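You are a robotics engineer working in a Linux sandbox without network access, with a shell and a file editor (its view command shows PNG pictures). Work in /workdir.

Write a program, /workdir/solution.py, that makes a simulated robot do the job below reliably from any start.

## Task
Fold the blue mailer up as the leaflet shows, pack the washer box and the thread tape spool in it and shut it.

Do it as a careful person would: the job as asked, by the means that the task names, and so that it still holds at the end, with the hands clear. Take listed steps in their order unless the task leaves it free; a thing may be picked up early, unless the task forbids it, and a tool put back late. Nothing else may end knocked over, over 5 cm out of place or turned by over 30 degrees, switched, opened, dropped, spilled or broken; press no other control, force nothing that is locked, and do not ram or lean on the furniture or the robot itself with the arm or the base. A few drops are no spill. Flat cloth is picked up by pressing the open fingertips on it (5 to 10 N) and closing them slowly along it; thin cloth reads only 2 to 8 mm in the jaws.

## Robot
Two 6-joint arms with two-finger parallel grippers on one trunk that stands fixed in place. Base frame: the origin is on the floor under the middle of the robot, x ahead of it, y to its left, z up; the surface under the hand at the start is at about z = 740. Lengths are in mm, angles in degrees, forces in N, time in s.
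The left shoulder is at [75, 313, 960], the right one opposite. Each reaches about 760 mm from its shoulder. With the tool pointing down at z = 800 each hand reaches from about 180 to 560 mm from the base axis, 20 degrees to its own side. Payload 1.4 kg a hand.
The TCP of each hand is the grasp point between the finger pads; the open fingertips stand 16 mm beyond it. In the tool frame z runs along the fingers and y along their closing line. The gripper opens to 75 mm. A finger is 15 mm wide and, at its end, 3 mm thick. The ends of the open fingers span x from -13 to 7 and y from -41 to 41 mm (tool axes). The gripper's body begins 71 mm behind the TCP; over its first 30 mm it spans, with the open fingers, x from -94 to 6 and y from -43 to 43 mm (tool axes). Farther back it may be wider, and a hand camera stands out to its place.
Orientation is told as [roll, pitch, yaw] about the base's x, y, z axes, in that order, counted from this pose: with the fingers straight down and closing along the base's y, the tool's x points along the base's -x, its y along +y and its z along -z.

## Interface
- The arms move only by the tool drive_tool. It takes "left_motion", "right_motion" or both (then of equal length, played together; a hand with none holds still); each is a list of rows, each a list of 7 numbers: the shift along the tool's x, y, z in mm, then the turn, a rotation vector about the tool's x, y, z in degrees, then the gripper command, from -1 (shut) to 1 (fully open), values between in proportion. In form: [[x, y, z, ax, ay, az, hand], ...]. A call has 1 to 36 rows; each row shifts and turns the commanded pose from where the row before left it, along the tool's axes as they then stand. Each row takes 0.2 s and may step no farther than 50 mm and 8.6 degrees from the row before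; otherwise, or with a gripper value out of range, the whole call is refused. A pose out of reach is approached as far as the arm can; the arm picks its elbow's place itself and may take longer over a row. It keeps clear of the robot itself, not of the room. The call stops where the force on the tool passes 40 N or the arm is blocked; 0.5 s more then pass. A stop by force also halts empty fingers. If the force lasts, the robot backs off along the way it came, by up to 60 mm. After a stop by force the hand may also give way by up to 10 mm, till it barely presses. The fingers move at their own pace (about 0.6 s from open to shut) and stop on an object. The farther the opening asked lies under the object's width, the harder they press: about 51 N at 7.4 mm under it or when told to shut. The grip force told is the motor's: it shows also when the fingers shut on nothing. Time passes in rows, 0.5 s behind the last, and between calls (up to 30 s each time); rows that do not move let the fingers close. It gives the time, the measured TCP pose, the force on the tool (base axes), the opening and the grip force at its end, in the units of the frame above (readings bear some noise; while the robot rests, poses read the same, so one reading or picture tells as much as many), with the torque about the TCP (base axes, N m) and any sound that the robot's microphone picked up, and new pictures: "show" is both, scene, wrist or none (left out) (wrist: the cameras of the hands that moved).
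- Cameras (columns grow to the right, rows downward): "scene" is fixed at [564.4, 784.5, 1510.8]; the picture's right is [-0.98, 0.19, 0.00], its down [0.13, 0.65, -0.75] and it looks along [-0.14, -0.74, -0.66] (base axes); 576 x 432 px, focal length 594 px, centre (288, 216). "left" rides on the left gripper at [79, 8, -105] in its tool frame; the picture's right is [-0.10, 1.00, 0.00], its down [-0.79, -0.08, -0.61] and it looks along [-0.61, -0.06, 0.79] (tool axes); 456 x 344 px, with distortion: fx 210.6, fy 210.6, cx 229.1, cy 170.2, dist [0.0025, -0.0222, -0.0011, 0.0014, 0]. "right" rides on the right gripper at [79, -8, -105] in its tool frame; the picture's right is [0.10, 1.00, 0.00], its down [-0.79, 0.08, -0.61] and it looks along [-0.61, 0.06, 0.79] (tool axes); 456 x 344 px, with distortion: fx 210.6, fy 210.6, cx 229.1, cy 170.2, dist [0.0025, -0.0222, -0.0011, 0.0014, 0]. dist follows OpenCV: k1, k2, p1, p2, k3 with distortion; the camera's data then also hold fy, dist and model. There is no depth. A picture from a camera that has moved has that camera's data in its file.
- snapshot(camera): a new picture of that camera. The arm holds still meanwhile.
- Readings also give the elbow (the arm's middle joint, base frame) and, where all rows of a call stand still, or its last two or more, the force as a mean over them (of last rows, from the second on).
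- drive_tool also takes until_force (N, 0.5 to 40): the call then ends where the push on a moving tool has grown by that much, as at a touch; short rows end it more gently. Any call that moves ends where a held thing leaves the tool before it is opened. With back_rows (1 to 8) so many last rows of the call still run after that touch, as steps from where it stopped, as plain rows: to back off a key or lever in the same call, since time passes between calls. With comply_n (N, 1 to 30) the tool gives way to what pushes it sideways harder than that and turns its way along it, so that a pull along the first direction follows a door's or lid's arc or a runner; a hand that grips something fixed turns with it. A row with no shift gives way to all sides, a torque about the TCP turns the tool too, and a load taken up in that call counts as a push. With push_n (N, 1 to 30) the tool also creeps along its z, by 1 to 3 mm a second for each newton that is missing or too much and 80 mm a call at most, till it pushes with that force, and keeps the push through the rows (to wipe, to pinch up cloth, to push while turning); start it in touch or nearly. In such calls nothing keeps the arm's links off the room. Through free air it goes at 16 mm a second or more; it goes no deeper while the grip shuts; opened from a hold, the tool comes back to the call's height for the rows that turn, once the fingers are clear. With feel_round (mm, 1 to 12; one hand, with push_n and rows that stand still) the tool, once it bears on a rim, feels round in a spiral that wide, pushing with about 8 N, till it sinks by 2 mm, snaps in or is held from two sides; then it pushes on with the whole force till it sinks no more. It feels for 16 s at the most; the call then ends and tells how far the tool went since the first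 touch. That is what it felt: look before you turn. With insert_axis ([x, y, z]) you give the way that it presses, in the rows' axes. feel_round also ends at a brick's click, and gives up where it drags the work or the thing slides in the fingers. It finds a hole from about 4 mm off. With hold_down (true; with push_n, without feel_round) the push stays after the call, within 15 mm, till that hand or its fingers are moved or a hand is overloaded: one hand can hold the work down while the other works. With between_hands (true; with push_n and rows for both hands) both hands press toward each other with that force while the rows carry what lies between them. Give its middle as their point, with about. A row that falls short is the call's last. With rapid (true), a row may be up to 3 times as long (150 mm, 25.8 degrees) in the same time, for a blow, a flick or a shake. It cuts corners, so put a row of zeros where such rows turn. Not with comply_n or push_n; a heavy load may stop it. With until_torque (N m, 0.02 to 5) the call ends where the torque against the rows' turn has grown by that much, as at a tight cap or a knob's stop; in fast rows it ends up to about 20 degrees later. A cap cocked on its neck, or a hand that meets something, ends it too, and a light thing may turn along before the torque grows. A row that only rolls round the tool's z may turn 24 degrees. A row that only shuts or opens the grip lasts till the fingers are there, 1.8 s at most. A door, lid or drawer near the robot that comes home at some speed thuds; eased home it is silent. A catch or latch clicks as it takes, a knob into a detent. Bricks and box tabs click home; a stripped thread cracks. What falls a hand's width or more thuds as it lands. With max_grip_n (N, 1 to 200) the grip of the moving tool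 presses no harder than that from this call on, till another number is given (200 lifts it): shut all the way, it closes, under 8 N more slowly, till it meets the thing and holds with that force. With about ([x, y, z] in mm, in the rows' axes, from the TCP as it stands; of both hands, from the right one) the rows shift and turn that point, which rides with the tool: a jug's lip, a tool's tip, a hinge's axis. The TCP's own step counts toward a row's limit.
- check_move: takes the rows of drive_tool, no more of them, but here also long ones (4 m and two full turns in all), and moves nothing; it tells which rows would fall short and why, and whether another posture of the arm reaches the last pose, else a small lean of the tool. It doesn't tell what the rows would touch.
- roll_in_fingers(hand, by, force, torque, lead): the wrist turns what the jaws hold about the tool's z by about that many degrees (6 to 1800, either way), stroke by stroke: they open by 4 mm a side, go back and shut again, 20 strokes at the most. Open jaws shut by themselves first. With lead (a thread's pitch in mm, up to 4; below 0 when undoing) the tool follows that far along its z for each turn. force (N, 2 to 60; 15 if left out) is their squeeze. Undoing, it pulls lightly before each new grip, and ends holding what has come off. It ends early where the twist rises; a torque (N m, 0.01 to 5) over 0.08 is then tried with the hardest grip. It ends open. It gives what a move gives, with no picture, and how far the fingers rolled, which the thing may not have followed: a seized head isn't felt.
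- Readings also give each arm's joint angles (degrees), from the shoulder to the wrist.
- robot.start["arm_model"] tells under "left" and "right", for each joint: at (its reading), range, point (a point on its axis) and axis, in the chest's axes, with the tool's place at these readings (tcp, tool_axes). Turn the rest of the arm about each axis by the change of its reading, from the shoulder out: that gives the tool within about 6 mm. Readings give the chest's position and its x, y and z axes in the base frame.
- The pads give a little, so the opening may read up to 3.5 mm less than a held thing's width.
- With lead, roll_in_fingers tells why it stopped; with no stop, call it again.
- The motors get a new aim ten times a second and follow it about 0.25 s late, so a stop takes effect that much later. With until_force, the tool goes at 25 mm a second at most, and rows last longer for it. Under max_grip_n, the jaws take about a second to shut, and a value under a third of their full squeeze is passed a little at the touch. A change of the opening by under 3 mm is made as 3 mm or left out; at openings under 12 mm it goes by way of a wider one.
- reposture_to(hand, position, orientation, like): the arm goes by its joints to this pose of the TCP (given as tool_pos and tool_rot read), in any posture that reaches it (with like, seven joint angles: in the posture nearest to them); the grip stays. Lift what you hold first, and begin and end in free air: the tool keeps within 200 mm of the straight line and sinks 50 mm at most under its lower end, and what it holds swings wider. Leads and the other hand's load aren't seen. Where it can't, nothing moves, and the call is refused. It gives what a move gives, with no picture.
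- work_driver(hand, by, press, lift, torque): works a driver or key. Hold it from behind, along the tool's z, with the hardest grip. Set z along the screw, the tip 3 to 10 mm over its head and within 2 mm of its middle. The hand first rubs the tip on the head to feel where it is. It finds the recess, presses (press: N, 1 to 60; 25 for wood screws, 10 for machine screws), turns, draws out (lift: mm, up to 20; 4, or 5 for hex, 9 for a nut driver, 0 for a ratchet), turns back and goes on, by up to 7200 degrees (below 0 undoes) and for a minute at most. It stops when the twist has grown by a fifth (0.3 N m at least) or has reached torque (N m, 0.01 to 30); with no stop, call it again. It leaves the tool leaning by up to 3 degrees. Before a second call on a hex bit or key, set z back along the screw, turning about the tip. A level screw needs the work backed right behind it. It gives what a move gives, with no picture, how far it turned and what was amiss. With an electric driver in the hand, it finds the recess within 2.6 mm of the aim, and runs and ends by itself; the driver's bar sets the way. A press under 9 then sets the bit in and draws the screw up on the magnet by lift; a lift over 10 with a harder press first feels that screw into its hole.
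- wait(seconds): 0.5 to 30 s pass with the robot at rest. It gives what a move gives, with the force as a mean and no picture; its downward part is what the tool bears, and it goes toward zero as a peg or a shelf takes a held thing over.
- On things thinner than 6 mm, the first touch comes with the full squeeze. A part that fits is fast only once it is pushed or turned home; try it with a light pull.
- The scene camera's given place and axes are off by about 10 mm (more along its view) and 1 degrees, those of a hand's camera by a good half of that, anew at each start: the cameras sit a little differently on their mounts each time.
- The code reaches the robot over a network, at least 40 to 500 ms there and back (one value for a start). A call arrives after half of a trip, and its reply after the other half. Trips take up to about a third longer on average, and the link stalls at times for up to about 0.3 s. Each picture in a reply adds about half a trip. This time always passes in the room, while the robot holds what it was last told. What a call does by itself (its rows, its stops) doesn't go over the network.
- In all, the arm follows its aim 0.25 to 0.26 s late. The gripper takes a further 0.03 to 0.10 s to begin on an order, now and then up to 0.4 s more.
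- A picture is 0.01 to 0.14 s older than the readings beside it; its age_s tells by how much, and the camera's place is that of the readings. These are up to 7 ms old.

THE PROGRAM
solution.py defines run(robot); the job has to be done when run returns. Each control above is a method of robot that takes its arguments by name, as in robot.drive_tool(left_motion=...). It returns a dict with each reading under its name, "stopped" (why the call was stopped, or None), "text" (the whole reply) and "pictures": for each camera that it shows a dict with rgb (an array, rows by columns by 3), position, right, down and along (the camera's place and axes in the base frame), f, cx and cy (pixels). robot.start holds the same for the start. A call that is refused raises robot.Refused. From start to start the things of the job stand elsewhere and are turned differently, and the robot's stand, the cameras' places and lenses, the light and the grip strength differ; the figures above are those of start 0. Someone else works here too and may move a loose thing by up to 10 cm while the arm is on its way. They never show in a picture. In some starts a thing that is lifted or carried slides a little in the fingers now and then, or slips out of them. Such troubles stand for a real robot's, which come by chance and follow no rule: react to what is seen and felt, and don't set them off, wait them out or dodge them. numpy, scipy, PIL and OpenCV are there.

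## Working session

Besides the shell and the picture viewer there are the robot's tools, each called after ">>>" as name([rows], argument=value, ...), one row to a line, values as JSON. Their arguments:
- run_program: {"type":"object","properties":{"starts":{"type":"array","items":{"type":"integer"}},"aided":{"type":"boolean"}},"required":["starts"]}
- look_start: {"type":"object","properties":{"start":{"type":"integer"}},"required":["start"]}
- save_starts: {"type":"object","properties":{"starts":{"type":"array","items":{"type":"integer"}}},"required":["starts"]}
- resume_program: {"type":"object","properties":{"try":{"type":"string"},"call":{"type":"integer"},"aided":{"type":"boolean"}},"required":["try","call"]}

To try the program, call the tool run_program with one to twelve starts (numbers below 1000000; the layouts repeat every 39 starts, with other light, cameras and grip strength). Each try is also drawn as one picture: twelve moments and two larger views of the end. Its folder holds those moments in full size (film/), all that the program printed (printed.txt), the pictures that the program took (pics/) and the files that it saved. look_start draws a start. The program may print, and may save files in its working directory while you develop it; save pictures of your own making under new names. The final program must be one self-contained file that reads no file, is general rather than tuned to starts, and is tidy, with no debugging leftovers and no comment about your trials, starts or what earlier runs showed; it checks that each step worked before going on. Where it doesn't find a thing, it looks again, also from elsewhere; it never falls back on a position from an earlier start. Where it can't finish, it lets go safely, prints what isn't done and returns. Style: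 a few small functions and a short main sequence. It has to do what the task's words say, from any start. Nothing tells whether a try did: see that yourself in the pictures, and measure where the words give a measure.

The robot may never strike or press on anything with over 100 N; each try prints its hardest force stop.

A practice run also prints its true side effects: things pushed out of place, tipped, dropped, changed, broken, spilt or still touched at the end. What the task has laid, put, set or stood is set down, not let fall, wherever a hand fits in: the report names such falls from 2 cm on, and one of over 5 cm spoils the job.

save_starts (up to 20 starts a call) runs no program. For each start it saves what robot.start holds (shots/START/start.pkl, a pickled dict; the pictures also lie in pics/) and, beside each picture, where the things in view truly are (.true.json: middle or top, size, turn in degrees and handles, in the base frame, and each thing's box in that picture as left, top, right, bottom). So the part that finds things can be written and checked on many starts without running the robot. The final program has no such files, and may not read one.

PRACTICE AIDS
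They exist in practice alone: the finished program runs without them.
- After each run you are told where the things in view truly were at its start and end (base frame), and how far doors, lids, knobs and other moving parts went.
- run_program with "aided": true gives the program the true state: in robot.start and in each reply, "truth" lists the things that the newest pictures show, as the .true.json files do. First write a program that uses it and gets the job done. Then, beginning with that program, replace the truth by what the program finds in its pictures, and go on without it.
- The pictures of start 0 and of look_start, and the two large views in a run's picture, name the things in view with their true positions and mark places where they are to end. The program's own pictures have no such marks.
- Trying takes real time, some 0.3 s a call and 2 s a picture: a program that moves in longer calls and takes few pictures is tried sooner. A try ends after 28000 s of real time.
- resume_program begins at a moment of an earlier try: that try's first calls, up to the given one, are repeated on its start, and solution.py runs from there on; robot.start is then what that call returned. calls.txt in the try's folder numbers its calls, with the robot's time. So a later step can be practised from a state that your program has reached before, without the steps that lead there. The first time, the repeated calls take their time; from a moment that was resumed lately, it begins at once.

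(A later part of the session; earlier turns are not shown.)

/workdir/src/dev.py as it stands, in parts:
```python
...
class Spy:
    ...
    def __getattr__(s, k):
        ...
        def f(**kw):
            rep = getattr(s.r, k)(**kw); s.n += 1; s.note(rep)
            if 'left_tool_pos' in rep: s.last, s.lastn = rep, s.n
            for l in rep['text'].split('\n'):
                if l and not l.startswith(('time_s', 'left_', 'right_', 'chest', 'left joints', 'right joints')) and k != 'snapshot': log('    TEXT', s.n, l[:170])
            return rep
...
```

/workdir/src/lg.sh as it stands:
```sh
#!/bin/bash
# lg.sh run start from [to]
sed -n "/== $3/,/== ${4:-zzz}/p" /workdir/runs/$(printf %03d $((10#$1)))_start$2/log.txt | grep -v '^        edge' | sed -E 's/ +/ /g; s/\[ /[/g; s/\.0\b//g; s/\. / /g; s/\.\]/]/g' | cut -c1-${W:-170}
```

```bash
cd /workdir/runs; for s in 8 43 36 57 29 13; do echo "--- $s"; grep -n -E "TEXT|== side|TROUBLE" 062_start$s/log.txt | cut -c1-150; done; sed -n 150,165p 062_start8/calls.txt | cut -c1-200
```

```text
--- 8
128:== sideL (call 122)
141:    TEXT 137 heard: click, click
149:== sideR (call 142)
161:    TEXT 156 stopped in row 7 (right hand): the held thing left the tool; the commanded pose is now the measured one
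171:TROUBLE fold_side the tabs haven't clicked home
190:TROUBLE fold_side the tabs haven't clicked home
209:TROUBLE fold_side the tabs haven't clicked home
228:TROUBLE fold_side the tabs haven't clicked home
--- 43
118:TROUBLE fold_ear an ear doesn't stay in
130:== sideL (call 125)
141:    TEXT 138 stopped in row 6 (left hand): the held thing left the tool; the commanded pose is now the measured one
147:    TEXT 145 heard: click, click
152:== sideR (call 146)
164:    TEXT 160 stopped in row 7 (right hand): the held thing left the tool; the commanded pose is now the measured one
167:    TEXT 163 heard: click, click
--- 36
108:== sideL (call 110)
123:    TEXT 127 heard: click, click
129:== sideR (call 130)
141:    TEXT 144 heard: click, click
227:    TEXT 226 stopped in row 1 (right hand): the held thing left the tool; the commanded pose is now the measured one
--- 57
92:== sideL (call 93)
107:    TEXT 110 heard: click, click
113:== sideR (call 113)
127:    TEXT 129 heard: click, click
--- 29
16:    TEXT 20 stopped in row 4 (left hand): the held thing left the tool; the commanded pose is now the measured one
19:TROUBLE clear_way the thread tape spool has slipped out
57:    TEXT 63 stops so far: 1, the hardest at 40 N
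58:    TEXT 63 stopped in row 28 (left hand): the force on the tool passed its limit at 40 N (the readings are from after the stop); the commanded pos
60:TROUBLE slide_to_edge stopped in row 28 (left hand): the force on the tool passed its limit at 40 N (the readings are from after the stop); the com
61:    TEXT 64 stops so far: 1, the hardest at 40 N
63:    TEXT 65 stops so far: 1, the hardest at 40 N
65:    TEXT 66 stops so far: 1, the hardest at 40 N
67:    TEXT 67 stops so far: 1, the hardest at 40 N
71:    TEXT 70 stops so far: 1, the hardest at 40 N
72:    TEXT 71 stops so far: 1, the hardest at 40 N
78:    TEXT 74 stops so far: 1, the hardest at 40 N
80:    TEXT 77 stops so far: 1, the hardest at 40 N
82:    TEXT 80 stops so far: 1, the hardest at 40 N
84:    TEXT 83 stops so far: 1, the hardest at 40 N
86:    TEXT 86 stops so far: 1, the hardest at 40 N
92:    TEXT 89 stops so far: 1, the hardest at 40 N
94:    TEXT 90 stops so far: 1, the hardest at 40 N
95:    TEXT 91 stops so far: 1, the hardest at 40 N
97:    TEXT 92 stops so far: 1, the hardest at 40 N
98:    TEXT 93 stops so far: 1, the hardest at 40 N
100:    TEXT 94 stops so far: 1, the hardest at 40 N
103:    TEXT 95 stops so far: 1, the hardest at 40 N
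104:    TEXT 96 stops so far: 1, the hardest at 40 N
106:    TEXT 97 stops so far: 1, the hardest at 40 N
107:    TEXT 98 stops so far: 1, the hardest at 40 N
109:    TEXT 99 stops so far: 1, the hardest at 40 N
114:    TEXT 102 stops so far: 1, the hardest at 40 N
116:    TEXT 103 stops so far: 1, the hardest at 40 N
118:    TEXT 104 stops so far: 1, the hardest at 40 N
119:    TEXT 105 stops so far: 1, the hardest at 40 N
124:    TEXT 108 stops so far: 1, the hardest at 40 N
128:    TEXT 110 stops so far: 1, the hardest at 40 N
130:    TEXT 111 stops so far: 1, the hardest at 40 N
131:    TEXT 112 stops so far: 1, the hardest at 40 N
136:    TEXT 114 stops so far: 1, the hardest at 40 N
138:    TEXT 115 stops so far: 1, the hardest at 40 N
139:    TEXT 116 stops so far: 1, the hardest at 40 N
144:    TEXT 118 stops so far: 1, the hardest at 40 N
148:    TEXT 121 stops so far: 1, the hardest at 40 N
152:    TEXT 123 stops so far: 1, the hardest at 40 N
154:    TEXT 124 stops so far: 1, the hardest at 40 N
155:    TEXT 125 stops so far: 1, the hardest at 40 N
160:    TEXT 127 stops so far: 2, the hardest at 40 N
161:    TEXT 127 stopped in row 20 (left hand): the force on the tool passed its limit at 40 N (the readings are from after the stop); the commanded p
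163:TROUBLE fold_ear stopped in row 20 (left hand): the force on the tool passed its limit at 40 N (the readings are from after the stop); the command
164:    TEXT 128 stops so far: 2, the hardest at 40 N
166:    TEXT 129 stops so far: 2, the hardest at 40 N
168:    TEXT 130 stops so far: 2, the hardest at 40 N
170:    TEXT 131 stops so far: 2, the hardest at 40 N
174:    TEXT 134 stops so far: 2, the hardest at 40 N
178:    TEXT 136 stops so far: 2, the hardest at 40 N
180:    TEXT 137 stops so far: 2, the hardest at 40 N
181:    TEXT 138 stops so far: 2, the hardest at 40 N
185:== sideL (call 138)
186:    TEXT 140 stops so far: 2, the hardest at 40 N
188:    TEXT 141 stops so far: 2, the hardest at 40 N
190:    TEXT 142 stops so far: 2, the hardest at 40 N
192:    TEXT 143 stops so far: 2, the hardest at 40 N
194:    TEXT 144 stops so far: 2, the hardest at 40 N
196:    TEXT 145 stops so far: 2, the hardest at 40 N
198:    TEXT 146 stops so far: 2, the hardest at 40 N
200:    TEXT 147 stops so far: 2, the hardest at 40 N
202:    TEXT 148 stops so far: 2, the hardest at 40 N
203:    TEXT 149 stops so far: 2, the hardest at 40 N
206:    TEXT 151 stops so far: 2, the hardest at 40 N
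209:    TEXT 153 stops so far: 2, the hardest at 40 N
211:    TEXT 154 stops so far: 2, the hardest at 40 N
213:    TEXT 155 heard: click, click
214:    TEXT 155 stops so far: 2, the hardest at 40 N
216:    TEXT 156 stops so far: 2, the hardest at 40 N
217:    TEXT 157 stops so far: 2, the hardest at 40 N
219:    TEXT 158 stops so far: 2, the hardest at 40 N
223:== sideR (call 158)
224:    TEXT 161 stops so far: 2, the hardest at 40 N
228:    TEXT 163 stops so far: 2, the hardest at 40 N
230:    TEXT 164 stops so far: 2, the hardest at 40 N
232:    TEXT 165 stops so far: 2, the hardest at 40 N
234:    TEXT 166 stops so far: 2, the hardest at 40 N
236:    TEXT 167 stops so far: 2, the hardest at 40 N
238:    TEXT 168 stops so far: 2, the hardest at 40 N
240:    TEXT 169 stops so far: 2, the hardest at 40 N
241:    TEXT 170 stops so far: 2, the hardest at 40 N
244:    TEXT 172 stops so far: 2, the hardest at 40 N
245:    TEXT 172 stopped in row 7 (right hand): the held thing left the tool; the commanded pose is now the measured one
246:    TEXT 173 heard: click, click
247:    TEXT 173 stops so far: 2, the hardest at 40 N
250:    TEXT 175 stops so far: 2, the hardest at 40 N
252:    TEXT 176 stops so far: 2, the hardest at 40 N
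254:    TEXT 177 stops so far: 2, the hardest at 40 N
256:    TEXT 178 stops so far: 2, the hardest at 40 N
257:    TEXT 179 stops so far: 2, the hardest at 40 N
259:    TEXT 180 stops so far: 2, the hardest at 40 N
264:    TEXT 183 stops so far: 2, the hardest at 40 N
266:    TEXT 185 stops so far: 2, the hardest at 40 N
268:    TEXT 187 stops so far: 2, the hardest at 40 N
270:    TEXT 188 stops so far: 2, the hardest at 40 N
273:    TEXT 190 stops so far: 2, the hardest at 40 N
276:    TEXT 192 stops so far: 2, the hardest at 40 N
279:    TEXT 194 stops so far: 2, the hardest at 40 N
284:    TEXT 197 stops so far: 2, the hardest at 40 N
286:    TEXT 199 stops so far: 2, the hardest at 40 N
288:    TEXT 201 stops so far: 2, the hardest at 40 N
290:    TEXT 202 stops so far: 2, the hardest at 40 N
293:    TEXT 204 stops so far: 2, the hardest at 40 N
296:    TEXT 206 stops so far: 2, the hardest at 40 N
299:    TEXT 208 stops so far: 2, the hardest at 40 N
304:    TEXT 211 stops so far: 2, the hardest at 40 N
308:    TEXT 213 stops so far: 2, the hardest at 40 N
310:    TEXT 214 stops so far: 2, the hardest at 40 N
312:    TEXT 215 stops so far: 2, the hardest at 40 N
314:    TEXT 216 stops so far: 2, the hardest at 40 N
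316:    TEXT 217 stops so far: 2, the hardest at 40 N
317:    TEXT 218 stops so far: 2, the hardest at 40 N
319:    TEXT 219 stops so far: 2, the hardest at 40 N
324:    TEXT 221 stops so far: 2, the hardest at 40 N
326:    TEXT 222 stops so far: 2, the hardest at 40 N
328:    TEXT 223 stops so far: 2, the hardest at 40 N
330:    TEXT 224 stops so far: 2, the hardest at 40 N
332:    TEXT 225 stops so far: 2, the hardest at 40 N
334:    TEXT 226 stops so far: 2, the hardest at 40 N
336:    TEXT 227 stops so far: 2, the hardest at 40 N
338:    TEXT 228 stops so far: 2, the hardest at 40 N
340:    TEXT 229 stops so far: 2, the hardest at 40 N
341:    TEXT 230 stops so far: 2, the hardest at 40 N
343:    TEXT 231 stops so far: 2, the hardest at 40 N
348:    TEXT 233 stops so far: 2, the hardest at 40 N
352:    TEXT 236 stops so far: 2, the hardest at 40 N
356:    TEXT 238 stops so far: 2, the hardest at 40 N
358:    TEXT 239 stops so far: 2, the hardest at 40 N
360:    TEXT 240 stops so far: 2, the hardest at 40 N
362:    TEXT 241 stops so far: 2, the hardest at 40 N
364:    TEXT 242 stops so far: 2, the hardest at 40 N
365:    TEXT 243 stops so far: 2, the hardest at 40 N
367:    TEXT 244 stops so far: 2, the hardest at 40 N
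371:    TEXT 246 stops so far: 2, the hardest at 40 N
376:    TEXT 249 stops so far: 2, the hardest at 40 N
380:    TEXT 252 stops so far: 2, the hardest at 40 N
384:    TEXT 255 stops so far: 2, the hardest at 40 N
388:    TEXT 258 stops so far: 2, the hardest at 40 N
392:    TEXT 261 stops so far: 2, the hardest at 40 N
394:    TEXT 262 stops so far: 2, the hardest at 40 N
396:    TEXT 263 stops so far: 2, the hardest at 40 N
397:    TEXT 264 stops so far: 2, the hardest at 40 N
--- 13
10:    TEXT 12 stops so far: 1, the hardest at 40 N
11:    TEXT 12 stopped in row 7 (left hand): the force on the tool passed its limit at 40 N (the readings are from after the stop); the commanded pose
13:TROUBLE clear_way stopped in row 7 (left hand): the force on the tool passed its limit at 40 N (the readings are from after the stop); the commande
14:    TEXT 13 stops so far: 1, the hardest at 40 N
16:    TEXT 14 stops so far: 1, the hardest at 40 N
18:    TEXT 15 stops so far: 1, the hardest at 40 N
20:    TEXT 16 stops so far: 1, the hardest at 40 N
24:    TEXT 19 stops so far: 1, the hardest at 40 N
26:    TEXT 21 stops so far: 1, the hardest at 40 N
28:    TEXT 23 stops so far: 1, the hardest at 40 N
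30:    TEXT 24 stops so far: 1, the hardest at 40 N
33:    TEXT 26 stops so far: 1, the hardest at 40 N
36:    TEXT 28 stops so far: 1, the hardest at 40 N
40:    TEXT 30 stops so far: 1, the hardest at 40 N
42:    TEXT 32 stops so far: 1, the hardest at 40 N
44:    TEXT 34 stops so far: 1, the hardest at 40 N
46:    TEXT 35 stops so far: 1, the hardest at 40 N
49:    TEXT 37 stops so far: 1, the hardest at 40 N
52:    TEXT 39 stops so far: 1, the hardest at 40 N
56:    TEXT 41 stops so far: 1, the hardest at 40 N
57:    TEXT 42 stops so far: 1, the hardest at 40 N
62:    TEXT 45 stops so far: 1, the hardest at 40 N
67:    TEXT 48 stops so far: 1, the hardest at 40 N
72:    TEXT 51 stops so far: 1, the hardest at 40 N
73:    TEXT 52 stops so far: 1, the hardest at 40 N
78:    TEXT 55 stops so far: 1, the hardest at 40 N
84:    TEXT 58 stops so far: 1, the hardest at 40 N
86:    TEXT 61 stops so far: 1, the hardest at 40 N
88:    TEXT 64 stops so far: 1, the hardest at 40 N
90:    TEXT 67 stops so far: 1, the hardest at 40 N
92:    TEXT 70 stops so far: 1, the hardest at 40 N
98:    TEXT 73 stops so far: 1, the hardest at 40 N
100:    TEXT 74 stops so far: 1, the hardest at 40 N
101:    TEXT 75 stops so far: 1, the hardest at 40 N
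103:    TEXT 76 stops so far: 1, the hardest at 40 N
104:    TEXT 77 stops so far: 1, the hardest at 40 N
106:    TEXT 78 stops so far: 1, the hardest at 40 N
109:    TEXT 79 stops so far: 1, the hardest at 40 N
110:    TEXT 80 stops so far: 1, the hardest at 40 N
112:    TEXT 81 stops so far: 1, the hardest at 40 N
113:    TEXT 82 stops so far: 1, the hardest at 40 N
115:    TEXT 83 stops so far: 1, the hardest at 40 N
120:    TEXT 86 stops so far: 1, the hardest at 40 N
122:    TEXT 87 stops so far: 1, the hardest at 40 N
124:    TEXT 88 stops so far: 1, the hardest at 40 N
125:    TEXT 89 stops so far: 1, the hardest at 40 N
130:    TEXT 92 stops so far: 1, the hardest at 40 N
134:    TEXT 94 stops so far: 1, the hardest at 40 N
136:    TEXT 95 stops so far: 1, the hardest at 40 N
137:    TEXT 96 stops so far: 1, the hardest at 40 N
142:    TEXT 98 the right forearm leant on something, up to 7 N
143:    TEXT 98 stops so far: 1, the hardest at 40 N
145:    TEXT 99 stops so far: 1, the hardest at 40 N
146:    TEXT 100 stops so far: 1, the hardest at 40 N
151:    TEXT 102 stops so far: 1, the hardest at 40 N
155:    TEXT 105 stops so far: 1, the hardest at 40 N
159:    TEXT 107 stops so far: 1, the hardest at 40 N
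161:    TEXT 108 stops so far: 1, the hardest at 40 N
162:    TEXT 109 stops so far: 1, the hardest at 40 N
167:    TEXT 111 stops so far: 1, the hardest at 40 N
169:    TEXT 112 stops so far: 1, the hardest at 40 N
170:    TEXT 113 stops so far: 1, the hardest at 40 N
174:== sideL (call 113)
175:    TEXT 115 stops so far: 1, the hardest at 40 N
177:    TEXT 116 stops so far: 1, the hardest at 40 N
179:    TEXT 117 stops so far: 1, the hardest at 40 N
181:    TEXT 118 stops so far: 1, the hardest at 40 N
183:    TEXT 119 stops so far: 1, the hardest at 40 N
185:    TEXT 120 stops so far: 1, the hardest at 40 N
187:    TEXT 121 stops so far: 1, the hardest at 40 N
189:    TEXT 122 stops so far: 1, the hardest at 40 N
191:    TEXT 123 stops so far: 1, the hardest at 40 N
192:    TEXT 124 stops so far: 1, the hardest at 40 N
195:    TEXT 126 stops so far: 1, the hardest at 40 N
198:    TEXT 128 stops so far: 1, the hardest at 40 N
200:    TEXT 129 stops so far: 1, the hardest at 40 N
202:    TEXT 130 heard: click, click
203:    TEXT 130 stops so far: 1, the hardest at 40 N
205:    TEXT 131 stops so far: 1, the hardest at 40 N
206:    TEXT 132 stops so far: 1, the hardest at 40 N
208:    TEXT 133 stops so far: 1, the hardest at 40 N
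212:== sideR (call 133)
213:    TEXT 136 stops so far: 1, the hardest at 40 N
217:    TEXT 138 stops so far: 1, the hardest at 40 N
219:    TEXT 139 stops so far: 1, the hardest at 40 N
221:    TEXT 140 stops so far: 1, the hardest at 40 N
223:    TEXT 141 stops so far: 1, the hardest at 40 N
225:    TEXT 142 stops so far: 1, the hardest at 40 N
227:    TEXT 143 stops so far: 1, the hardest at 40 N
229:    TEXT 144 stops so far: 1, the hardest at 40 N
230:    TEXT 145 stops so far: 1, the hardest at 40 N
233:    TEXT 147 stops so far: 1, the hardest at 40 N
236:    TEXT 149 stops so far: 1, the hardest at 40 N
238:    TEXT 150 stops so far: 1, the hardest at 40 N
240:    TEXT 151 stops so far: 1, the hardest at 40 N
242:    TEXT 152 stops so far: 1, the hardest at 40 N
243:    TEXT 153 stops so far: 1, the hardest at 40 N
245:    TEXT 154 stops so far: 1, the hardest at 40 N
249:TROUBLE fold_side the tabs haven't clicked home
252:    TEXT 159 stops so far: 1, the hardest at 40 N
256:    TEXT 161 stops so far: 1, the hardest at 40 N
258:    TEXT 162 stops so far: 1, the hardest at 40 N
260:    TEXT 163 stops so far: 1, the hardest at 40 N
261:    TEXT 164 stops so far: 1, the hardest at 40 N
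264:    TEXT 166 stops so far: 1, the hardest at 40 N
267:    TEXT 168 heard: click, click
268:    TEXT 168 stops so far: 1, the hardest at 40 N
270:    TEXT 169 stops so far: 1, the hardest at 40 N
272:    TEXT 170 stops so far: 1, the hardest at 40 N
274:    TEXT 171 stops so far: 1, the hardest at 40 N
275:    TEXT 172 stops so far: 1, the hardest at 40 N
277:    TEXT 173 stops so far: 1, the hardest at 40 N
282:    TEXT 176 stops so far: 1, the hardest at 40 N
284:    TEXT 178 stops so far: 1, the hardest at 40 N
286:    TEXT 180 stops so far: 1, the hardest at 40 N
288:    TEXT 181 stops so far: 1, the hardest at 40 N
291:    TEXT 183 stops so far: 1, the hardest at 40 N
294:    TEXT 185 stops so far: 1, the hardest at 40 N
297:    TEXT 187 stops so far: 1, the hardest at 40 N
302:    TEXT 190 stops so far: 1, the hardest at 40 N
304:    TEXT 192 stops so far: 1, the hardest at 40 N
306:    TEXT 194 stops so far: 1, the hardest at 40 N
308:    TEXT 195 stops so far: 1, the hardest at 40 N
311:    TEXT 197 stops so far: 1, the hardest at 40 N
314:    TEXT 199 stops so far: 1, the hardest at 40 N
317:    TEXT 201 stops so far: 1, the hardest at 40 N
322:    TEXT 204 stops so far: 1, the hardest at 40 N
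326:    TEXT 206 stops so far: 1, the hardest at 40 N
328:    TEXT 207 stops so far: 1, the hardest at 40 N
330:    TEXT 208 stops so far: 1, the hardest at 40 N
332:    TEXT 209 stops so far: 1, the hardest at 40 N
334:    TEXT 210 stops so far: 1, the hardest at 40 N
335:    TEXT 211 stops so far: 1, the hardest at 40 N
337:    TEXT 212 stops so far: 1, the hardest at 40 N
342:    TEXT 214 stops so far: 1, the hardest at 40 N
344:    TEXT 215 stops so far: 1, the hardest at 40 N
346:    TEXT 216 stops so far: 1, the hardest at 40 N
348:    TEXT 217 stops so far: 1, the hardest at 40 N
350:    TEXT 218 stops so far: 1, the hardest at 40 N
352:    TEXT 219 stops so far: 1, the hardest at 40 N
354:    TEXT 220 stops so far: 1, the hardest at 40 N
356:    TEXT 221 stops so far: 1, the hardest at 40 N
358:    TEXT 222 stops so far: 1, the hardest at 40 N
359:    TEXT 223 stops so far: 1, the hardest at 40 N
361:    TEXT 224 stops so far: 1, the hardest at 40 N
366:    TEXT 226 stops so far: 1, the hardest at 40 N
370:    TEXT 229 stops so far: 1, the hardest at 40 N
374:    TEXT 231 stops so far: 1, the hardest at 40 N
376:    TEXT 232 stops so far: 1, the hardest at 40 N
378:    TEXT 233 stops so far: 1, the hardest at 40 N
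380:    TEXT 234 stops so far: 1, the hardest at 40 N
382:    TEXT 235 stops so far: 1, the hardest at 40 N
383:    TEXT 236 stops so far: 1, the hardest at 40 N
385:    TEXT 237 stops so far: 1, the hardest at 40 N
389:    TEXT 239 stops so far: 1, the hardest at 40 N
394:    TEXT 242 stops so far: 1, the hardest at 40 N
398:    TEXT 245 stops so far: 1, the hardest at 40 N
402:    TEXT 248 stops so far: 1, the hardest at 40 N
403:    TEXT 248 stopped in row 1 (right hand): the held thing left the tool; the commanded pose is now the measured one
404:    TEXT 249 stops so far: 1, the hardest at 40 N
408:    TEXT 252 stops so far: 1, the hardest at 40 N
412:    TEXT 255 stops so far: 1, the hardest at 40 N
416:    TEXT 258 stops so far: 1, the hardest at 40 N
418:    TEXT 259 stops so far: 1, the hardest at 40 N
420:    TEXT 260 stops so far: 1, the hardest at 40 N
421:    TEXT 261 stops so far: 1, the hardest at 40 N
150 470.9 s drive_tool
151 473.9 s drive_tool
152 475.7 s drive_tool
153 480.5 s wait
154 482.5 s drive_tool
155 482.9 s snapshot
156 485.5 s drive_tool
157 487.3 s drive_tool
158 487.6 s snapshot
159 490.7 s drive_tool
160 493.5 s drive_tool
161 499.2 s drive_tool
162 501.5 s wait
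163 507.6 s drive_tool
164 512.8 s drive_tool
165 513.1 s snapshot
```

```bash
cd /workdir/src; ./lg.sh 62 8 sideL sideR
```

```text
== sideL (call 122)
 #124 raise_side:1073 t387 r p[54 -56 53] e[3.2 0.2 -0.4] o2.5
 #125 raise_side:1074 t390 l p[-187 -1 48] e[-0.4 -1.7 2.5] o0
 #126 raise_side:1076 t391 r p[46 -55 37] e[1.7 -0.5 2 ] o2.5
 #127 raise_side:1077 t394 l p[-101 0 85] e[-0.5 -0.7 -0.2] o54.2
 #128 fold_side:1132 t397 l p[-67 3 57] e[0.1 3.1 4.8] o48.1
 #129 let_go:983 t402 r p[193 -57 151] e[0.2 -2.5 0.9] o75
 #130 hold_upright:1095 t413 r p[62 52 114] e[0 2.4 0.4] o2.5
 #131 fold_side:1140 t416 l p[-73 3 36] e[6.1 2.7 5.4] o21.8
 #133 seat_tabs:1106 t422 l p[-67 3 5] e[0.7 2.8 1.2] o38.9
 true [402, -9, 741] -91 t0 front=84 back=88 lid=3 Rfe=92? Rbe=89 Lo=89 Lt=89 Li=65 Lfe=89 Lbe=89
 #135 seat_tabs:1108 t425 l p[-79 1 14] e[1.1 -1 -0.9] o9.4
 true [398, -6, 746] -90 t2 front=83 back=88 lid=4 Rfe=92? Rbe=89 Lo=90 Lt=71 Li=109 Lfe=90 Lbe=90
 TEXT 137 heard: click, click
 #137 work:738 t428 l p[-87 5 5] e[-8.1 -9.4 -10.6] o15.1 | r p[63 54 114] e[-6.6 -7.3 0.2] o2.5
 #138 work:738 t431 l p[-83 4 91] e[-0.3 -0.3 0.5] o59.8 | r p[63 52 115] e[-2.2 -1.5 1.2] o2.5
 #139 press_side:1119 t437 l p[-90 -11 52] e[-7.4 -9.5 -8.6] o0
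 #141 press_side:1121 t446 l p[-187 -49 150] e[-1.2 -1.7 0.5] o75
 #142 let_go:983 t452 r p[192 -50 152] e[-1.9 2.7 1.7] o74.8
 LOOK 144 fold_side:1147 cpu 1.9 est [397.7 -1.1 -89.4] front=88 back=89 Rt=3 Ri=4 Rfe=94 Rbe=89 Lo=89 Lt=92 Li=89 Lfe=88 Lbe=89
 true [400, -7, 741] -90 t0 front=88? back=89? Rfe=91 Rbe=88 Lo=90 Lt=80 Li=99 Lfe=90 Lbe=90
== sideR (call 142)
```

```bash
cd /workdir/src; sed -i "s/'left joints', 'right joints'/'left joints', 'right joints', 'stops so far'/" dev.py; sed -i "s/| grep -v '^        edge'/| grep -v -e '^        edge' -e 'stops so far'/" lg.sh; for s in 43 36 57 29 13; do echo "--- $s"; ./lg.sh 62 $s sideL packS | grep -A1 -E "seat_tabs:1108|press_side:1119|LOOK.*fold_side|heard|work:738.* o1[0-9]" | grep -v -E "^--|press_side:1121|o59|o60" | sed -E 's/ [RL](fe|be)=[-0-9?]*//g' | cut -c1-130; done
```

```text
--- 43
 #139 seat_tabs:1108 t423 l p[-83 0 14] e[-1.9 -1.4 -2.4] o8.7
 true [395, -84, 744] -99 t1 front=82 back=88 Lo=90 Lt=75 Li=104
 #141 work:738 t426 l p[-93 4 5] e[-9.7 -10.9 -12.2] o16.1 | r p[62 54 112] e[-2.8 -8.1 -1.4] o2.5
 #143 press_side:1119 t434 l p[-103 -16 39] e[-20.1 -13.7 -22 ] o0
 TEXT 145 heard: click, click
 LOOK 148 fold_side:1147 cpu 1.8 est [389.4 -86.4 -98.1] front=87 back=89 Rt=4 Lo=91 Lt=94 Li=88
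 true [393, -85, 741] -98 t0 front=88? back=89? Lo=90 Lt=80 Li=99
 #161 seat_tabs:1108 t482 r p[83 -0 13] e[3.6 -3.4 -2.9] o8.4
 true [403, -85, 743] -99 t1 front=90 back=89 Ro=90 Rt=78 Ri=103 Lo=90 Lt=80 Li=99
 TEXT 163 heard: click, click
 #163 work:738 t485 r p[95 -4 7] e[7.4 -9.2 -9.3] o16.1 | l p[-43 -56 35] e[-0.8 -4.8 -0.1] o2.5
 #165 press_side:1119 t493 r p[86 -7 57] e[4.8 -6.6 -3.9] o0
 LOOK 170 fold_side:1147 cpu 1.8 est [400.4 -85.7 -98.6] front=88 back=87 flap=3 Ro=92 Rt=91 Ri=90 Lo=91 Lt=93 Li=87
 true [403, -83, 741] -99 t0 front=89? back=90? Ro=90 Rt=83 Ri=96 Lo=90 Lt=80 Li=99
--- 36
 #123 seat_tabs:1108 t355 l p[-82 1 13] e[-0.9 -1.8 -2.6] o9.2
 true [398, 4, 745] -89 t1 front=83 back=88 lid=4 Lo=90 Lt=70 Li=110
 #125 work:738 t358 l p[-90 5 5] e[-7.5 -9.5 -11.1] o15.5 | r p[62 56 112] e[-4.5 -7 -1.3] o2.3
 TEXT 127 heard: click, click
 #127 press_side:1119 t366 l p[-86 -7 58] e[-4.2 -4.8 -3 ] o0
 LOOK 132 fold_side:1147 cpu 2 est [396.3 -0.4 -89.8] front=87 back=89 Rt=4 Ri=3 Lo=91 Lt=92 Li=93
 true [396, 4, 741] -89 t0 front=88? back=89? Lo=90 Lt=82 Li=98
 TEXT 144 heard: click, click
 #144 seat_tabs:1108 t411 r p[84 2 15] e[2.6 1.1 -1.8] o8.8
 true [398, 7, 743] -89 t1 front=90 back=89 Ro=90 Rt=81 Ri=98 Lo=90 Lt=82 Li=98
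 #146 work:738 t414 r p[94 -2 5] e[10 -11.8 -12.1] o15.3 | l p[-43 -52 35] e[-1.7 -8.4 -0.4] o2.5
 #148 press_side:1119 t422 r p[86 -8 56] e[5.5 -7.5 -4.9] o0
 LOOK 153 fold_side:1147 cpu 1.9 est [398.2 -2.6 -90.5] front=89 back=88 Ro=92 Rt=89 Ri=82 Lo=91 Lt=91 Li=91
 true [397, 2, 741] -90 t0 front=90? back=90? Ro=90 Rt=84 Ri=96 Lo=90 Lt=81 Li=98
--- 57
 #106 seat_tabs:1108 t341 l p[-82 -1 14] e[-1.2 -4 -2.2] o9.2
 true [390, -18, 745] -93 t2 front=83 back=88 lid=4 Lo=90 Lt=68 Li=112
 #108 work:738 t344 l p[-91 2 5] e[-7.6 -11 -11.2] o15.5 | r p[62 56 113] e[-3.1 -5.4 -0.3] o2.2
 TEXT 110 heard: click, click
 #110 press_side:1119 t353 l p[-86 -10 57] e[-3.8 -7.7 -3.8] o0
 LOOK 115 fold_side:1147 cpu 1.9 est [397.5 -17.9 -92.4] front=88 back=89 Ri=3 Lo=90 Lt=92 Li=91
 true [392, -18, 741] -93 t0 front=88? back=90? Lo=90 Lt=82 Li=97
 #127 seat_tabs:1108 t402 r p[86 3 14] e[4.4 -0.3 -3.6] o9.4
 true [388, -16, 743] -92 t1 front=90 back=90 Ro=90 Rt=77 Ri=104 Lo=90 Lt=82 Li=97
 TEXT 129 heard: click, click
 #129 work:738 t406 r p[95 2 8] e[9.8 -4.4 -10.3] o15.8 | l p[-43 -54 37] e[-1.9 -10.4 1.2] o2.5
 #131 press_side:1119 t414 r p[87 -6 58] e[6.4 -5 -2.7] o0
 LOOK 136 fold_side:1147 cpu 1.8 est [396 -16.2 -91.3] front=89 back=88 Ro=92 Rt=90 Ri=89 Lo=91 Lt=91 Li=90
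 true [389, -16, 741] -92 t0 front=90? back=90? Ro=90 Rt=83 Ri=96 Lo=90 Lt=82 Li=97
--- 29
 #151 seat_tabs:1108 t410 l p[-82 1 13] e[-0.8 -0 -2.3] o9.2
 true [404, -71, 743] -99 t1 front=83 back=87 Lo=90 Lt=71 Li=109
 #153 work:738 t413 l p[-92 3 2] e[-7.9 -10.4 -12.5] o15.9 | r p[63 54 113] e[-1.3 -9.2 -0.5] o2.3
 TEXT 155 heard: click, click
 #155 press_side:1119 t422 l p[-85 -8 55] e[-3 -6.9 -6.5] o0
 LOOK 160 fold_side:1147 cpu 1.8 est [395.5 -73.9 -99 ] front=88 back=89 Rt=5 Lo=90 Lt=91 Li=91
 true [404, -69, 741] -99 t0 front=88? back=90? Lo=90 Lt=82 Li=97
 TEXT 173 heard: click, click
 #173 seat_tabs:1108 t467 r p[86 1 14] e[5.4 -2 -2.8] o8.7
 true [410, -70, 743] -97 t1 front=90 back=90 Ro=90 Rt=81 Ri=100 Lo=90 Lt=82 Li=97
 #175 work:738 t470 r p[95 1 6] e[13.3 -9.2 -10.9] o15.6 | l p[-44 -57 36] e[-1.8 -6.2 0.9] o2.5
 #177 press_side:1119 t478 r p[86 -7 57] e[5 -6.3 -3.8] o0
 LOOK 182 fold_side:1147 cpu 1.5 est [401.6 -78.6 -97.4] front=88 back=88 Ro=92 Rt=84 Ri=83 Lo=90 Lt=90 Li=90
 true [408, -73, 741] -97 t0 front=89? back=90? Ro=90 Rt=83 Ri=96 Lo=90 Lt=82 Li=97
--- 13
 #126 seat_tabs:1108 t355 l p[-82 1 15] e[-0.9 -1.3 -1 ] o9.3
 true [401, 0, 744] -91 t1 front=82 back=90 Lo=90 Lt=70 Li=110
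 #128 work:738 t358 l p[-91 5 5] e[-10.6 -11.2 -11.7] o15.9 | r p[63 54 108] e[-5 -9.3 -5.1] o2.4
 TEXT 130 heard: click, click
 #130 press_side:1119 t366 l p[-86 -5 57] e[-4.4 -3.8 -3.7] o0
 LOOK 135 fold_side:1147 cpu 1.8 est [392.4 3.4 -90.9] front=88 back=89 Rt=3 Ri=4 Lo=90 Lt=94 Li=88
 true [396, 1, 741] -91 t0 front=88? back=89? Lo=90 Lt=81 Li=98
 #147 seat_tabs:1108 t409 r p[85 3 15] e[4.4 1.9 -2.1] o9.3
 true [402, 2, 742] -90 t1 front=90 back=89 Ro=90 Rt=70 Ri=110 Lo=90 Lt=81 Li=98
 #149 work:738 t412 r p[94 1 5] e[10.2 -5.3 -11.5] o15.6 | l p[-42 -54 34] e[-3 -6.5 -1 ] o2.7
 #151 press_side:1119 t420 r p[86 -7 58] e[5.7 -6.7 -3.3] o0
 LOOK 156 fold_side:1147 cpu 2.2 est [399.9 0.1 -90 ] front=89 back=88 Ro=92 Rt=73 Ri=103 Lo=92 Lt=93 Li=88
 true [402, -1, 741] -90 t0 front=90? back=89? Ro=90 Rt=70 Ri=108 Lo=90 Lt=81 Li=98
 #166 seat_tabs:1108 t459 r p[86 -2 13] e[2.9 -2.3 -3.9] o9.3
 true [410, 1, 743] -89 t1 front=89 back=89 Ro=90 Rt=72 Ri=108 Lo=90 Lt=81 Li=98
 TEXT 168 heard: click, click
 #168 work:738 t462 r p[96 -3 5] e[8.8 -9.1 -11.3] o15.9 | l p[-39 -55 40] e[0.1 -1 4.9] o2.7
 #170 press_side:1119 t470 r p[85 -4 58] e[3.7 -4.3 -2.5] o0
 LOOK 175 fold_side:1147 cpu 1.8 est [403.7 0.7 -89.8] front=88 back=88 Ro=92 Rt=88 Ri=86 Lo=92 Lt=92 Li=87
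 true [406, -1, 741] -90 t0 front=89? back=89? Ro=90 Rt=82 Ri=98 Lo=90 Lt=81 Li=98
```

```bash
cd /workdir/src; echo 13; ./lg.sh 62 13 survey slide; echo 29;  ./lg.sh 62 29 survey measure | cut -c1-140
```

```text
13
== survey (call 0)
 #1 survey:783 t4 r p[349 -340 969] e[-1.2 0.3 -0.9] o75 | l p[349 341 971] e[-0.8 0.5 0.8] o75
 #4 survey:783 t6 r p[381 -141 969] e[0.7 -1.3 -0.7] o75 | l p[380 142 970] e[0 2 0] o75
 #7 survey:783 t9 r p[450 -258 960] e[-0.2 1.6 -0 ] o75 | l p[450 259 960] e[-0.3 -1.1 -0.1] o75
 LOOK 9 survey:792 cpu 2.4 est [305.1 -136.6 -71.3] 
 true [313, -136, 741] -72 t0 
== clearS (call 7)
 #10 reach_round:1218 t17 l p[-180 313 90] e[-0.5 0.5 0.1] o75
 TEXT 12 stopped in row 7 (left hand): the force on the tool passed its limit at 40 N (the readings are from after the stop); the commanded pose is now the measured one
 #12 reach_round:1220 t20 l p[-133 305 11] e[0 0 0] o75
TROUBLE clear_way stopped in row 7 (left hand): the force on the tool passed its limit at 40 N (the readings are from after the stop); the commanded pose is now the measu
 #13 get_clear:1461 t22 r p[151 74 327] e[0.2 1.8 -2.3] o75
 #14 get_clear:1462 t24 r p[68 27 150] e[2.6 1.3 -0.3] o75
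 #15 get_clear:1461 t27 l p[-165 310 107] e[-0.3 -0.1 -5 ] o75
 #16 get_clear:1462 t30 l p[-296 145 148] e[-0.9 -2.6 -2.5] o75
 LOOK 18 attempt:1470 cpu 1.6 est [304.7 -134.6 -71.5] 
 true [313, -136, 741] -72 t0 
 #19 reach_round:1218 t35 l p[-174 312 95] e[1.6 -0.4 4.8] o75
 #21 reach_round:1220 t38 l p[-126 307 10] e[-2.5 1.9 4.4] o75
 #23 pick:1232 t41 l p[-124 306 28] e[0.1 0.5 -3 ] o51
 #24 put:1244 t44 l p[-229 431 31] e[0.4 -1 -0.7] o51
 true [313, -136, 741] -72 t0 
 #26 put:1246 t46 l p[-230 429 9] e[-1 -3.3 4.2] o51
 true [313, -136, 741] -72 t0 
 #28 put:1249 t48 l p[-237 413 101] e[2.1 1.9 -2.2] o59.1
 true [313, -136, 741] -72 t0 
== clearW (call 28)
 #30 reach_round:1218 t51 l p[-252 215 101] e[0.3 2.4 1.7] o72.6
 #32 reach_round:1220 t53 l p[-237 236 6] e[-0.7 -1.4 2.2] o72.6
 #34 pick:1232 t56 l p[-236 237 30] e[0.6 -0.1 0.5] o43.8
 #35 put:1244 t59 l p[-355 434 33] e[1.6 1.9 3.6] o43.8
 true [313, -136, 741] -72 t0 
 #37 put:1246 t60 l p[-355 431 8] e[0.6 -0.9 4.1] o43.8
 true [313, -136, 741] -72 t0 
 #39 put:1249 t63 l p[-359 421 106] e[0.5 2.6 -0.9] o51.9
 true [313, -136, 741] -72 t0 
== slide (call 39)
29
== survey (call 0)
 #1 survey:783 t3 r p[350 -340 970] e[-0.4 0.1 0.3] o75 | l p[348 341 969] e[-1.9 1 -1.2] o75
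 #4 survey:783 t5 r p[379 -143 968] e[-0.7 -3.1 -1.9] o75 | l p[379 142 969] e[-0.9 2.4 -0.8] o75
 #7 survey:783 t9 r p[453 -258 960] e[2.6 1.5 -0.2] o75 | l p[451 259 959] e[0.6 -1.2 -1.2] o75
 LOOK 9 survey:792 cpu 2.2 est [468.5 -198.7 -166.7] 
 true [482, -197, 741] -167 t0 
== clearS (call 7)
 #10 reach_round:1218 t16 l p[-143 -166 83] e[-0.1 -0.7 2.9] o75
 #12 draw_near:1204 t23 l p[-171 -151 62] e[-1.4 -2.4 -3.9] o0
 #13 reach_round:1218 t26 l p[-150 -209 83] e[1.5 -0 2.7] o75
 #15 reach_round:1220 t29 l p[-180 -145 6] e[0.8 -3.4 0.4] o75
 #17 pick:1232 t32 l p[-179 -144 22] e[1.8 -3 -9.6] o50.1
 #18 put:1244 t34 l p[-274 -221 32] e[-1.6 0.3 -0 ] o50.1
 true [482, -197, 741] -167 t0 
 TEXT 20 stopped in row 4 (left hand): the held thing left the tool; the commanded pose is now the measured one
 #21 put:1246 t36 l p[-270 -223 6] e[2.6 -2.6 -0.2] o14.7
 true [482, -197, 741] -167 t0 
TROUBLE clear_way the thread tape spool has slipped out
 #23 get_clear:1461 t39 r p[50 51 324] e[-1.7 0.5 -2.3] o75
 #24 get_clear:1462 t41 r p[153 26 150] e[0.1 1.6 0.3] o75
 #25 get_clear:1461 t44 l p[-241 -244 93] e[-1.6 -1.6 -8 ] o23.9
 #26 get_clear:1462 t46 l p[16 -331 152] e[-1.4 -0.7 2.2] o75
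 LOOK 28 attempt:1470 cpu 1.9 est [469 -198 -166.4] Rfe=3
 true [482, -197, 741] -167 t0 
 #29 reach_round:1218 t51 l p[-159 -204 82] e[3.4 -0.3 1.6] o75
 #31 draw_near:1204 t57 l p[-240 -238 63] e[0.6 -3.4 -3.1] o0
 #32 reach_round:1218 t62 l p[-175 -229 78] e[1.7 -0.9 -1.8] o75
 #34 reach_round:1220 t65 l p[-249 -231 6] e[4 -0.6 0.1] o75
 #36 pick:1232 t68 l p[-252 -230 27] e[1.3 0.3 -4.8] o50.6
 #37 put:1244 t70 l p[-271 -221 29] e[2.4 -1.9 -2.8] o50.6
 true [482, -197, 741] -167 t0 
 #39 put:1246 t71 l p[-270 -221 6] e[3.2 -2.7 0.4] o50.6
 true [482, -197, 741] -167 t0 
 #41 put:1249 t74 l p[-247 -239 90] e[1.4 -3.4 -9.9] o58.7
 true [482, -197, 741] -167 t0 
== clearW (call 41)
 #43 reach_round:1218 t76 l p[-99 -212 82] e[-0.2 0.3 1.9] o72.7
 #45 reach_round:1218 t78 l p[-33 -190 91] e[-1 0.7 1.3] o72.7
 #47 reach_round:1220 t81 l p[-80 -200 5] e[3.2 -0.1 -0.4] o72.5
 #49 pick:1232 t84 l p[-81 -201 23] e[3 -1.5 -8 ] o43.9
 #50 put:1244 t87 l p[-233 -312 31] e[0.3 -0.5 -0.1] o43.9
 true [482, -197, 741] -167 t0 
 #52 put:1246 t89 l p[-225 -314 4] e[7.8 -3 -1.5] o43.9
 true [482, -197, 741] -167 t0 
 #54 put:1249 t91 l p[-209 -323 98] e[3 -0.9 -5.7] o52
 true [482, -197, 741] -167 t0 
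== slide (call 54)
 #57 stroke:872 t100 r p[12 77 128] e[0.5 0.1 -2.4] o74.5 | l p[-109 -136 127] e[-0.6 2.4 -3.3] o74.5
 LOOK 59 stroke:874 cpu 1.2 est [492.6 -132.8 -166.5] Rfe=3
 true [501, -128, 742] -167 t0 
 #60 stroke:872 t109 r p[-90 163 128] e[2.2 1.9 -1.8] o75 | l p[37 -91 128] e[-2.2 -3 -2.2] o75
 LOOK 62 stroke:874 cpu 1.1 est [490 -107.8 -147.6] Rfe=3
 true [497, -104, 742] -148 t0 
 TEXT 63 stopped in row 28 (left hand): the force on the tool passed its limit at 40 N (the readings are from after the stop); the commanded
 #63 stroke:872 t116 r p[169 -49 5] e[0 0 0] o0 | l p[-132 -109 5] e[0 0 0] o0
TROUBLE slide_to_edge stopped in row 28 (left hand): the force on the tool passed its limit at 40 N (the readings are from after the stop); 
 #64 get_clear:1461 t119 r p[176 -36 112] e[-1.2 1.6 -0.9] o23.9
 #65 get_clear:1462 t122 r p[219 40 147] e[-0.2 1.2 -3 ] o75
 #66 get_clear:1461 t125 l p[-122 -145 97] e[4.3 -4.5 -8.2] o23.9
 #67 get_clear:1462 t128 l p[-23 -255 149] e[1.7 -2 -0.6] o75
 LOOK 69 attempt:1470 cpu 1.7 est [442.6 -74.6 -142.8] Rfe=5
 true [453, -72, 742] -143 t0 
 #71 stroke:872 t139 r p[144 -20 133] e[-1.5 3.5 3.4] o75 | l p[-148 -74 129] e[0.1 2.4 -1.5] o74.5
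 LOOK 73 stroke:874 cpu 1.2 est [424.4 -46 -136.7] Rfe=5
 true [432, -42, 742] -137 t0 
== measure (call 71)
```

```bash
cd /workdir/src; ./lg.sh 62 29 earLB sideL; ./lg.sh 62 13 earRB earLF; ./lg.sh 62 43 earLB sideL;  grep -h "leant" ../runs/06*/log.txt ../runs/05*/log.txt
```

```text
== earLB (call 125)
 TEXT 127 stopped in row 20 (left hand): the force on the tool passed its limit at 40 N (the readings are from after the stop); the commanded pose is now the measured one
 #127 fold_ear:1045 t339 l p[-139 113 31] e[0 0 0] o0
TROUBLE fold_ear stopped in row 20 (left hand): the force on the tool passed its limit at 40 N (the readings are from after the stop); the commanded pose is now the measu
 #128 get_clear:1461 t341 r p[83 -57 136] e[0 0.9 1.3] o26.5
 #129 get_clear:1462 t345 r p[195 -55 149] e[1.2 0.8 -0.5] o75
 #130 get_clear:1461 t347 l p[-178 109 127] e[0.8 -11.8 1.9] o23.9
 #131 get_clear:1462 t351 l p[-186 -59 154] e[0.4 -0.7 4.3] o75
 LOOK 133 attempt:1470 cpu 1.7 est [405.8 -75.7 -98.1] front=82 back=73 Rt=4 Rfe=96 Rbe=90 Lfe=90
 true [416, -71, 741] -98 t0 front=82? back=73? Rfe=93 Rbe=91 Lfe=88
 #134 take_front_wall:1013 t358 r p[43 -60 36] e[-2.2 0.9 0.4] o2.5
 LOOK 135 take_front_wall:1018 cpu 0.9 est [399.6 -73.7 -98 ] front=87 back=73 Rt=5 Rfe=96 Rbe=89 Rw=3 Lfe=90
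 true [411, -69, 742] -98 t0 front=86 back=73 Rfe=93 Rbe=91 Lfe=88
 #136 fold_ear:1045 t366 l p[-59 40 15] e[-1.9 3.5 -1.1] o0
 #138 fold_ear:1048 t378 l p[-189 -49 150] e[-0.5 -0.3 -0.5] o74.5
 LOOK 139 fold_ear:1049 cpu 0.9 est [400.3 -73 -98 ] front=87 back=72 Rt=5 Rfe=96 Rbe=88 Rw=3 Lfe=91 Lbe=80
 true [409, -70, 741] -98 t0 front=87 back=72 Rfe=93 Rbe=90 Lfe=88 Lbe=88
== sideL (call 138)
== earRB (call 96)
 TEXT 98 the right forearm leant on something, up to 7 N
 #98 fold_ear:1045 t259 r p[57 36 14] e[0.9 1.3 -0.9] o0
 #100 fold_ear:1048 t270 r p[190 -58 150] e[-0.3 0.7 0.2] o75
 LOOK 101 fold_ear:1049 cpu 1 est [404.8 0.8 -89 ] front=87 back=76 Rt=3 Rfe=96 Rbe=85 Lfe=-3
 true [409, 0, 741] -89 t0 front=87 back=75 Rfe=94 Rbe=88
== earLF (call 100)
== earLB (call 111)
 #113 fold_ear:1045 t340 l p[-80 69 30] e[-18.2 32.5 14.2] o0
 #115 fold_ear:1048 t351 l p[-190 -39 151] e[0.6 1.6 1.2] o75
 LOOK 116 fold_ear:1049 cpu 1.1 est [390.4 -80.5 -96.8] front=89 back=78 Rt=5 Ri=4 Rfe=97 Rbe=87 Lfe=91 Lbe=5
 true [395, -80, 741] -97 t0 front=89 back=79 Rfe=94 Rbe=89 Lfe=88 Lbe=13?
TROUBLE fold_ear an ear doesn't stay in
 #117 get_clear:1461 t355 r p[81 -48 133] e[-0.2 0.7 0.2] o26.7
 #118 get_clear:1462 t359 r p[191 -44 150] e[0.2 1.3 -0.4] o75
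 LOOK 120 attempt:1470 cpu 1.7 est [392 -82.1 -96.3] front=82 back=76 Rt=4 Rfe=97 Rbe=89 Lfe=91 Lbe=4
 true [397, -81, 741] -96 t0 front=82? back=79? Rfe=94 Rbe=89 Lfe=88 Lbe=4
 #121 take_front_wall:1013 t367 r p[43 -50 37] e[-0.4 -1.9 1.1] o2.5
 LOOK 122 take_front_wall:1018 cpu 0.9 est [396.9 -82 -98.3] front=88 back=75 Rt=4 Rfe=96 Rbe=88 Lfe=91 Lbe=4
 true [401, -81, 742] -98 t0 front=88 back=76 Rfe=94 Rbe=89 Lfe=88 Lbe=4?
 #123 fold_ear:1045 t375 l p[-60 37 12] e[-2.6 3.1 -2.5] o0
 #125 fold_ear:1048 t387 l p[-190 -49 150] e[-1.1 -0.5 0 ] o75
 LOOK 126 fold_ear:1049 cpu 0.9 est [397.7 -83.6 -98.6] front=89 back=74 Rt=5 Ri=3 Rfe=96 Rbe=87 Lfe=91 Lbe=86
 true [402, -83, 741] -99 t0 front=89 back=74 Rfe=94 Rbe=89 Lfe=88 Lbe=88
== sideL (call 125)
    TEXT 98 the right forearm leant on something, up to 7 N
```

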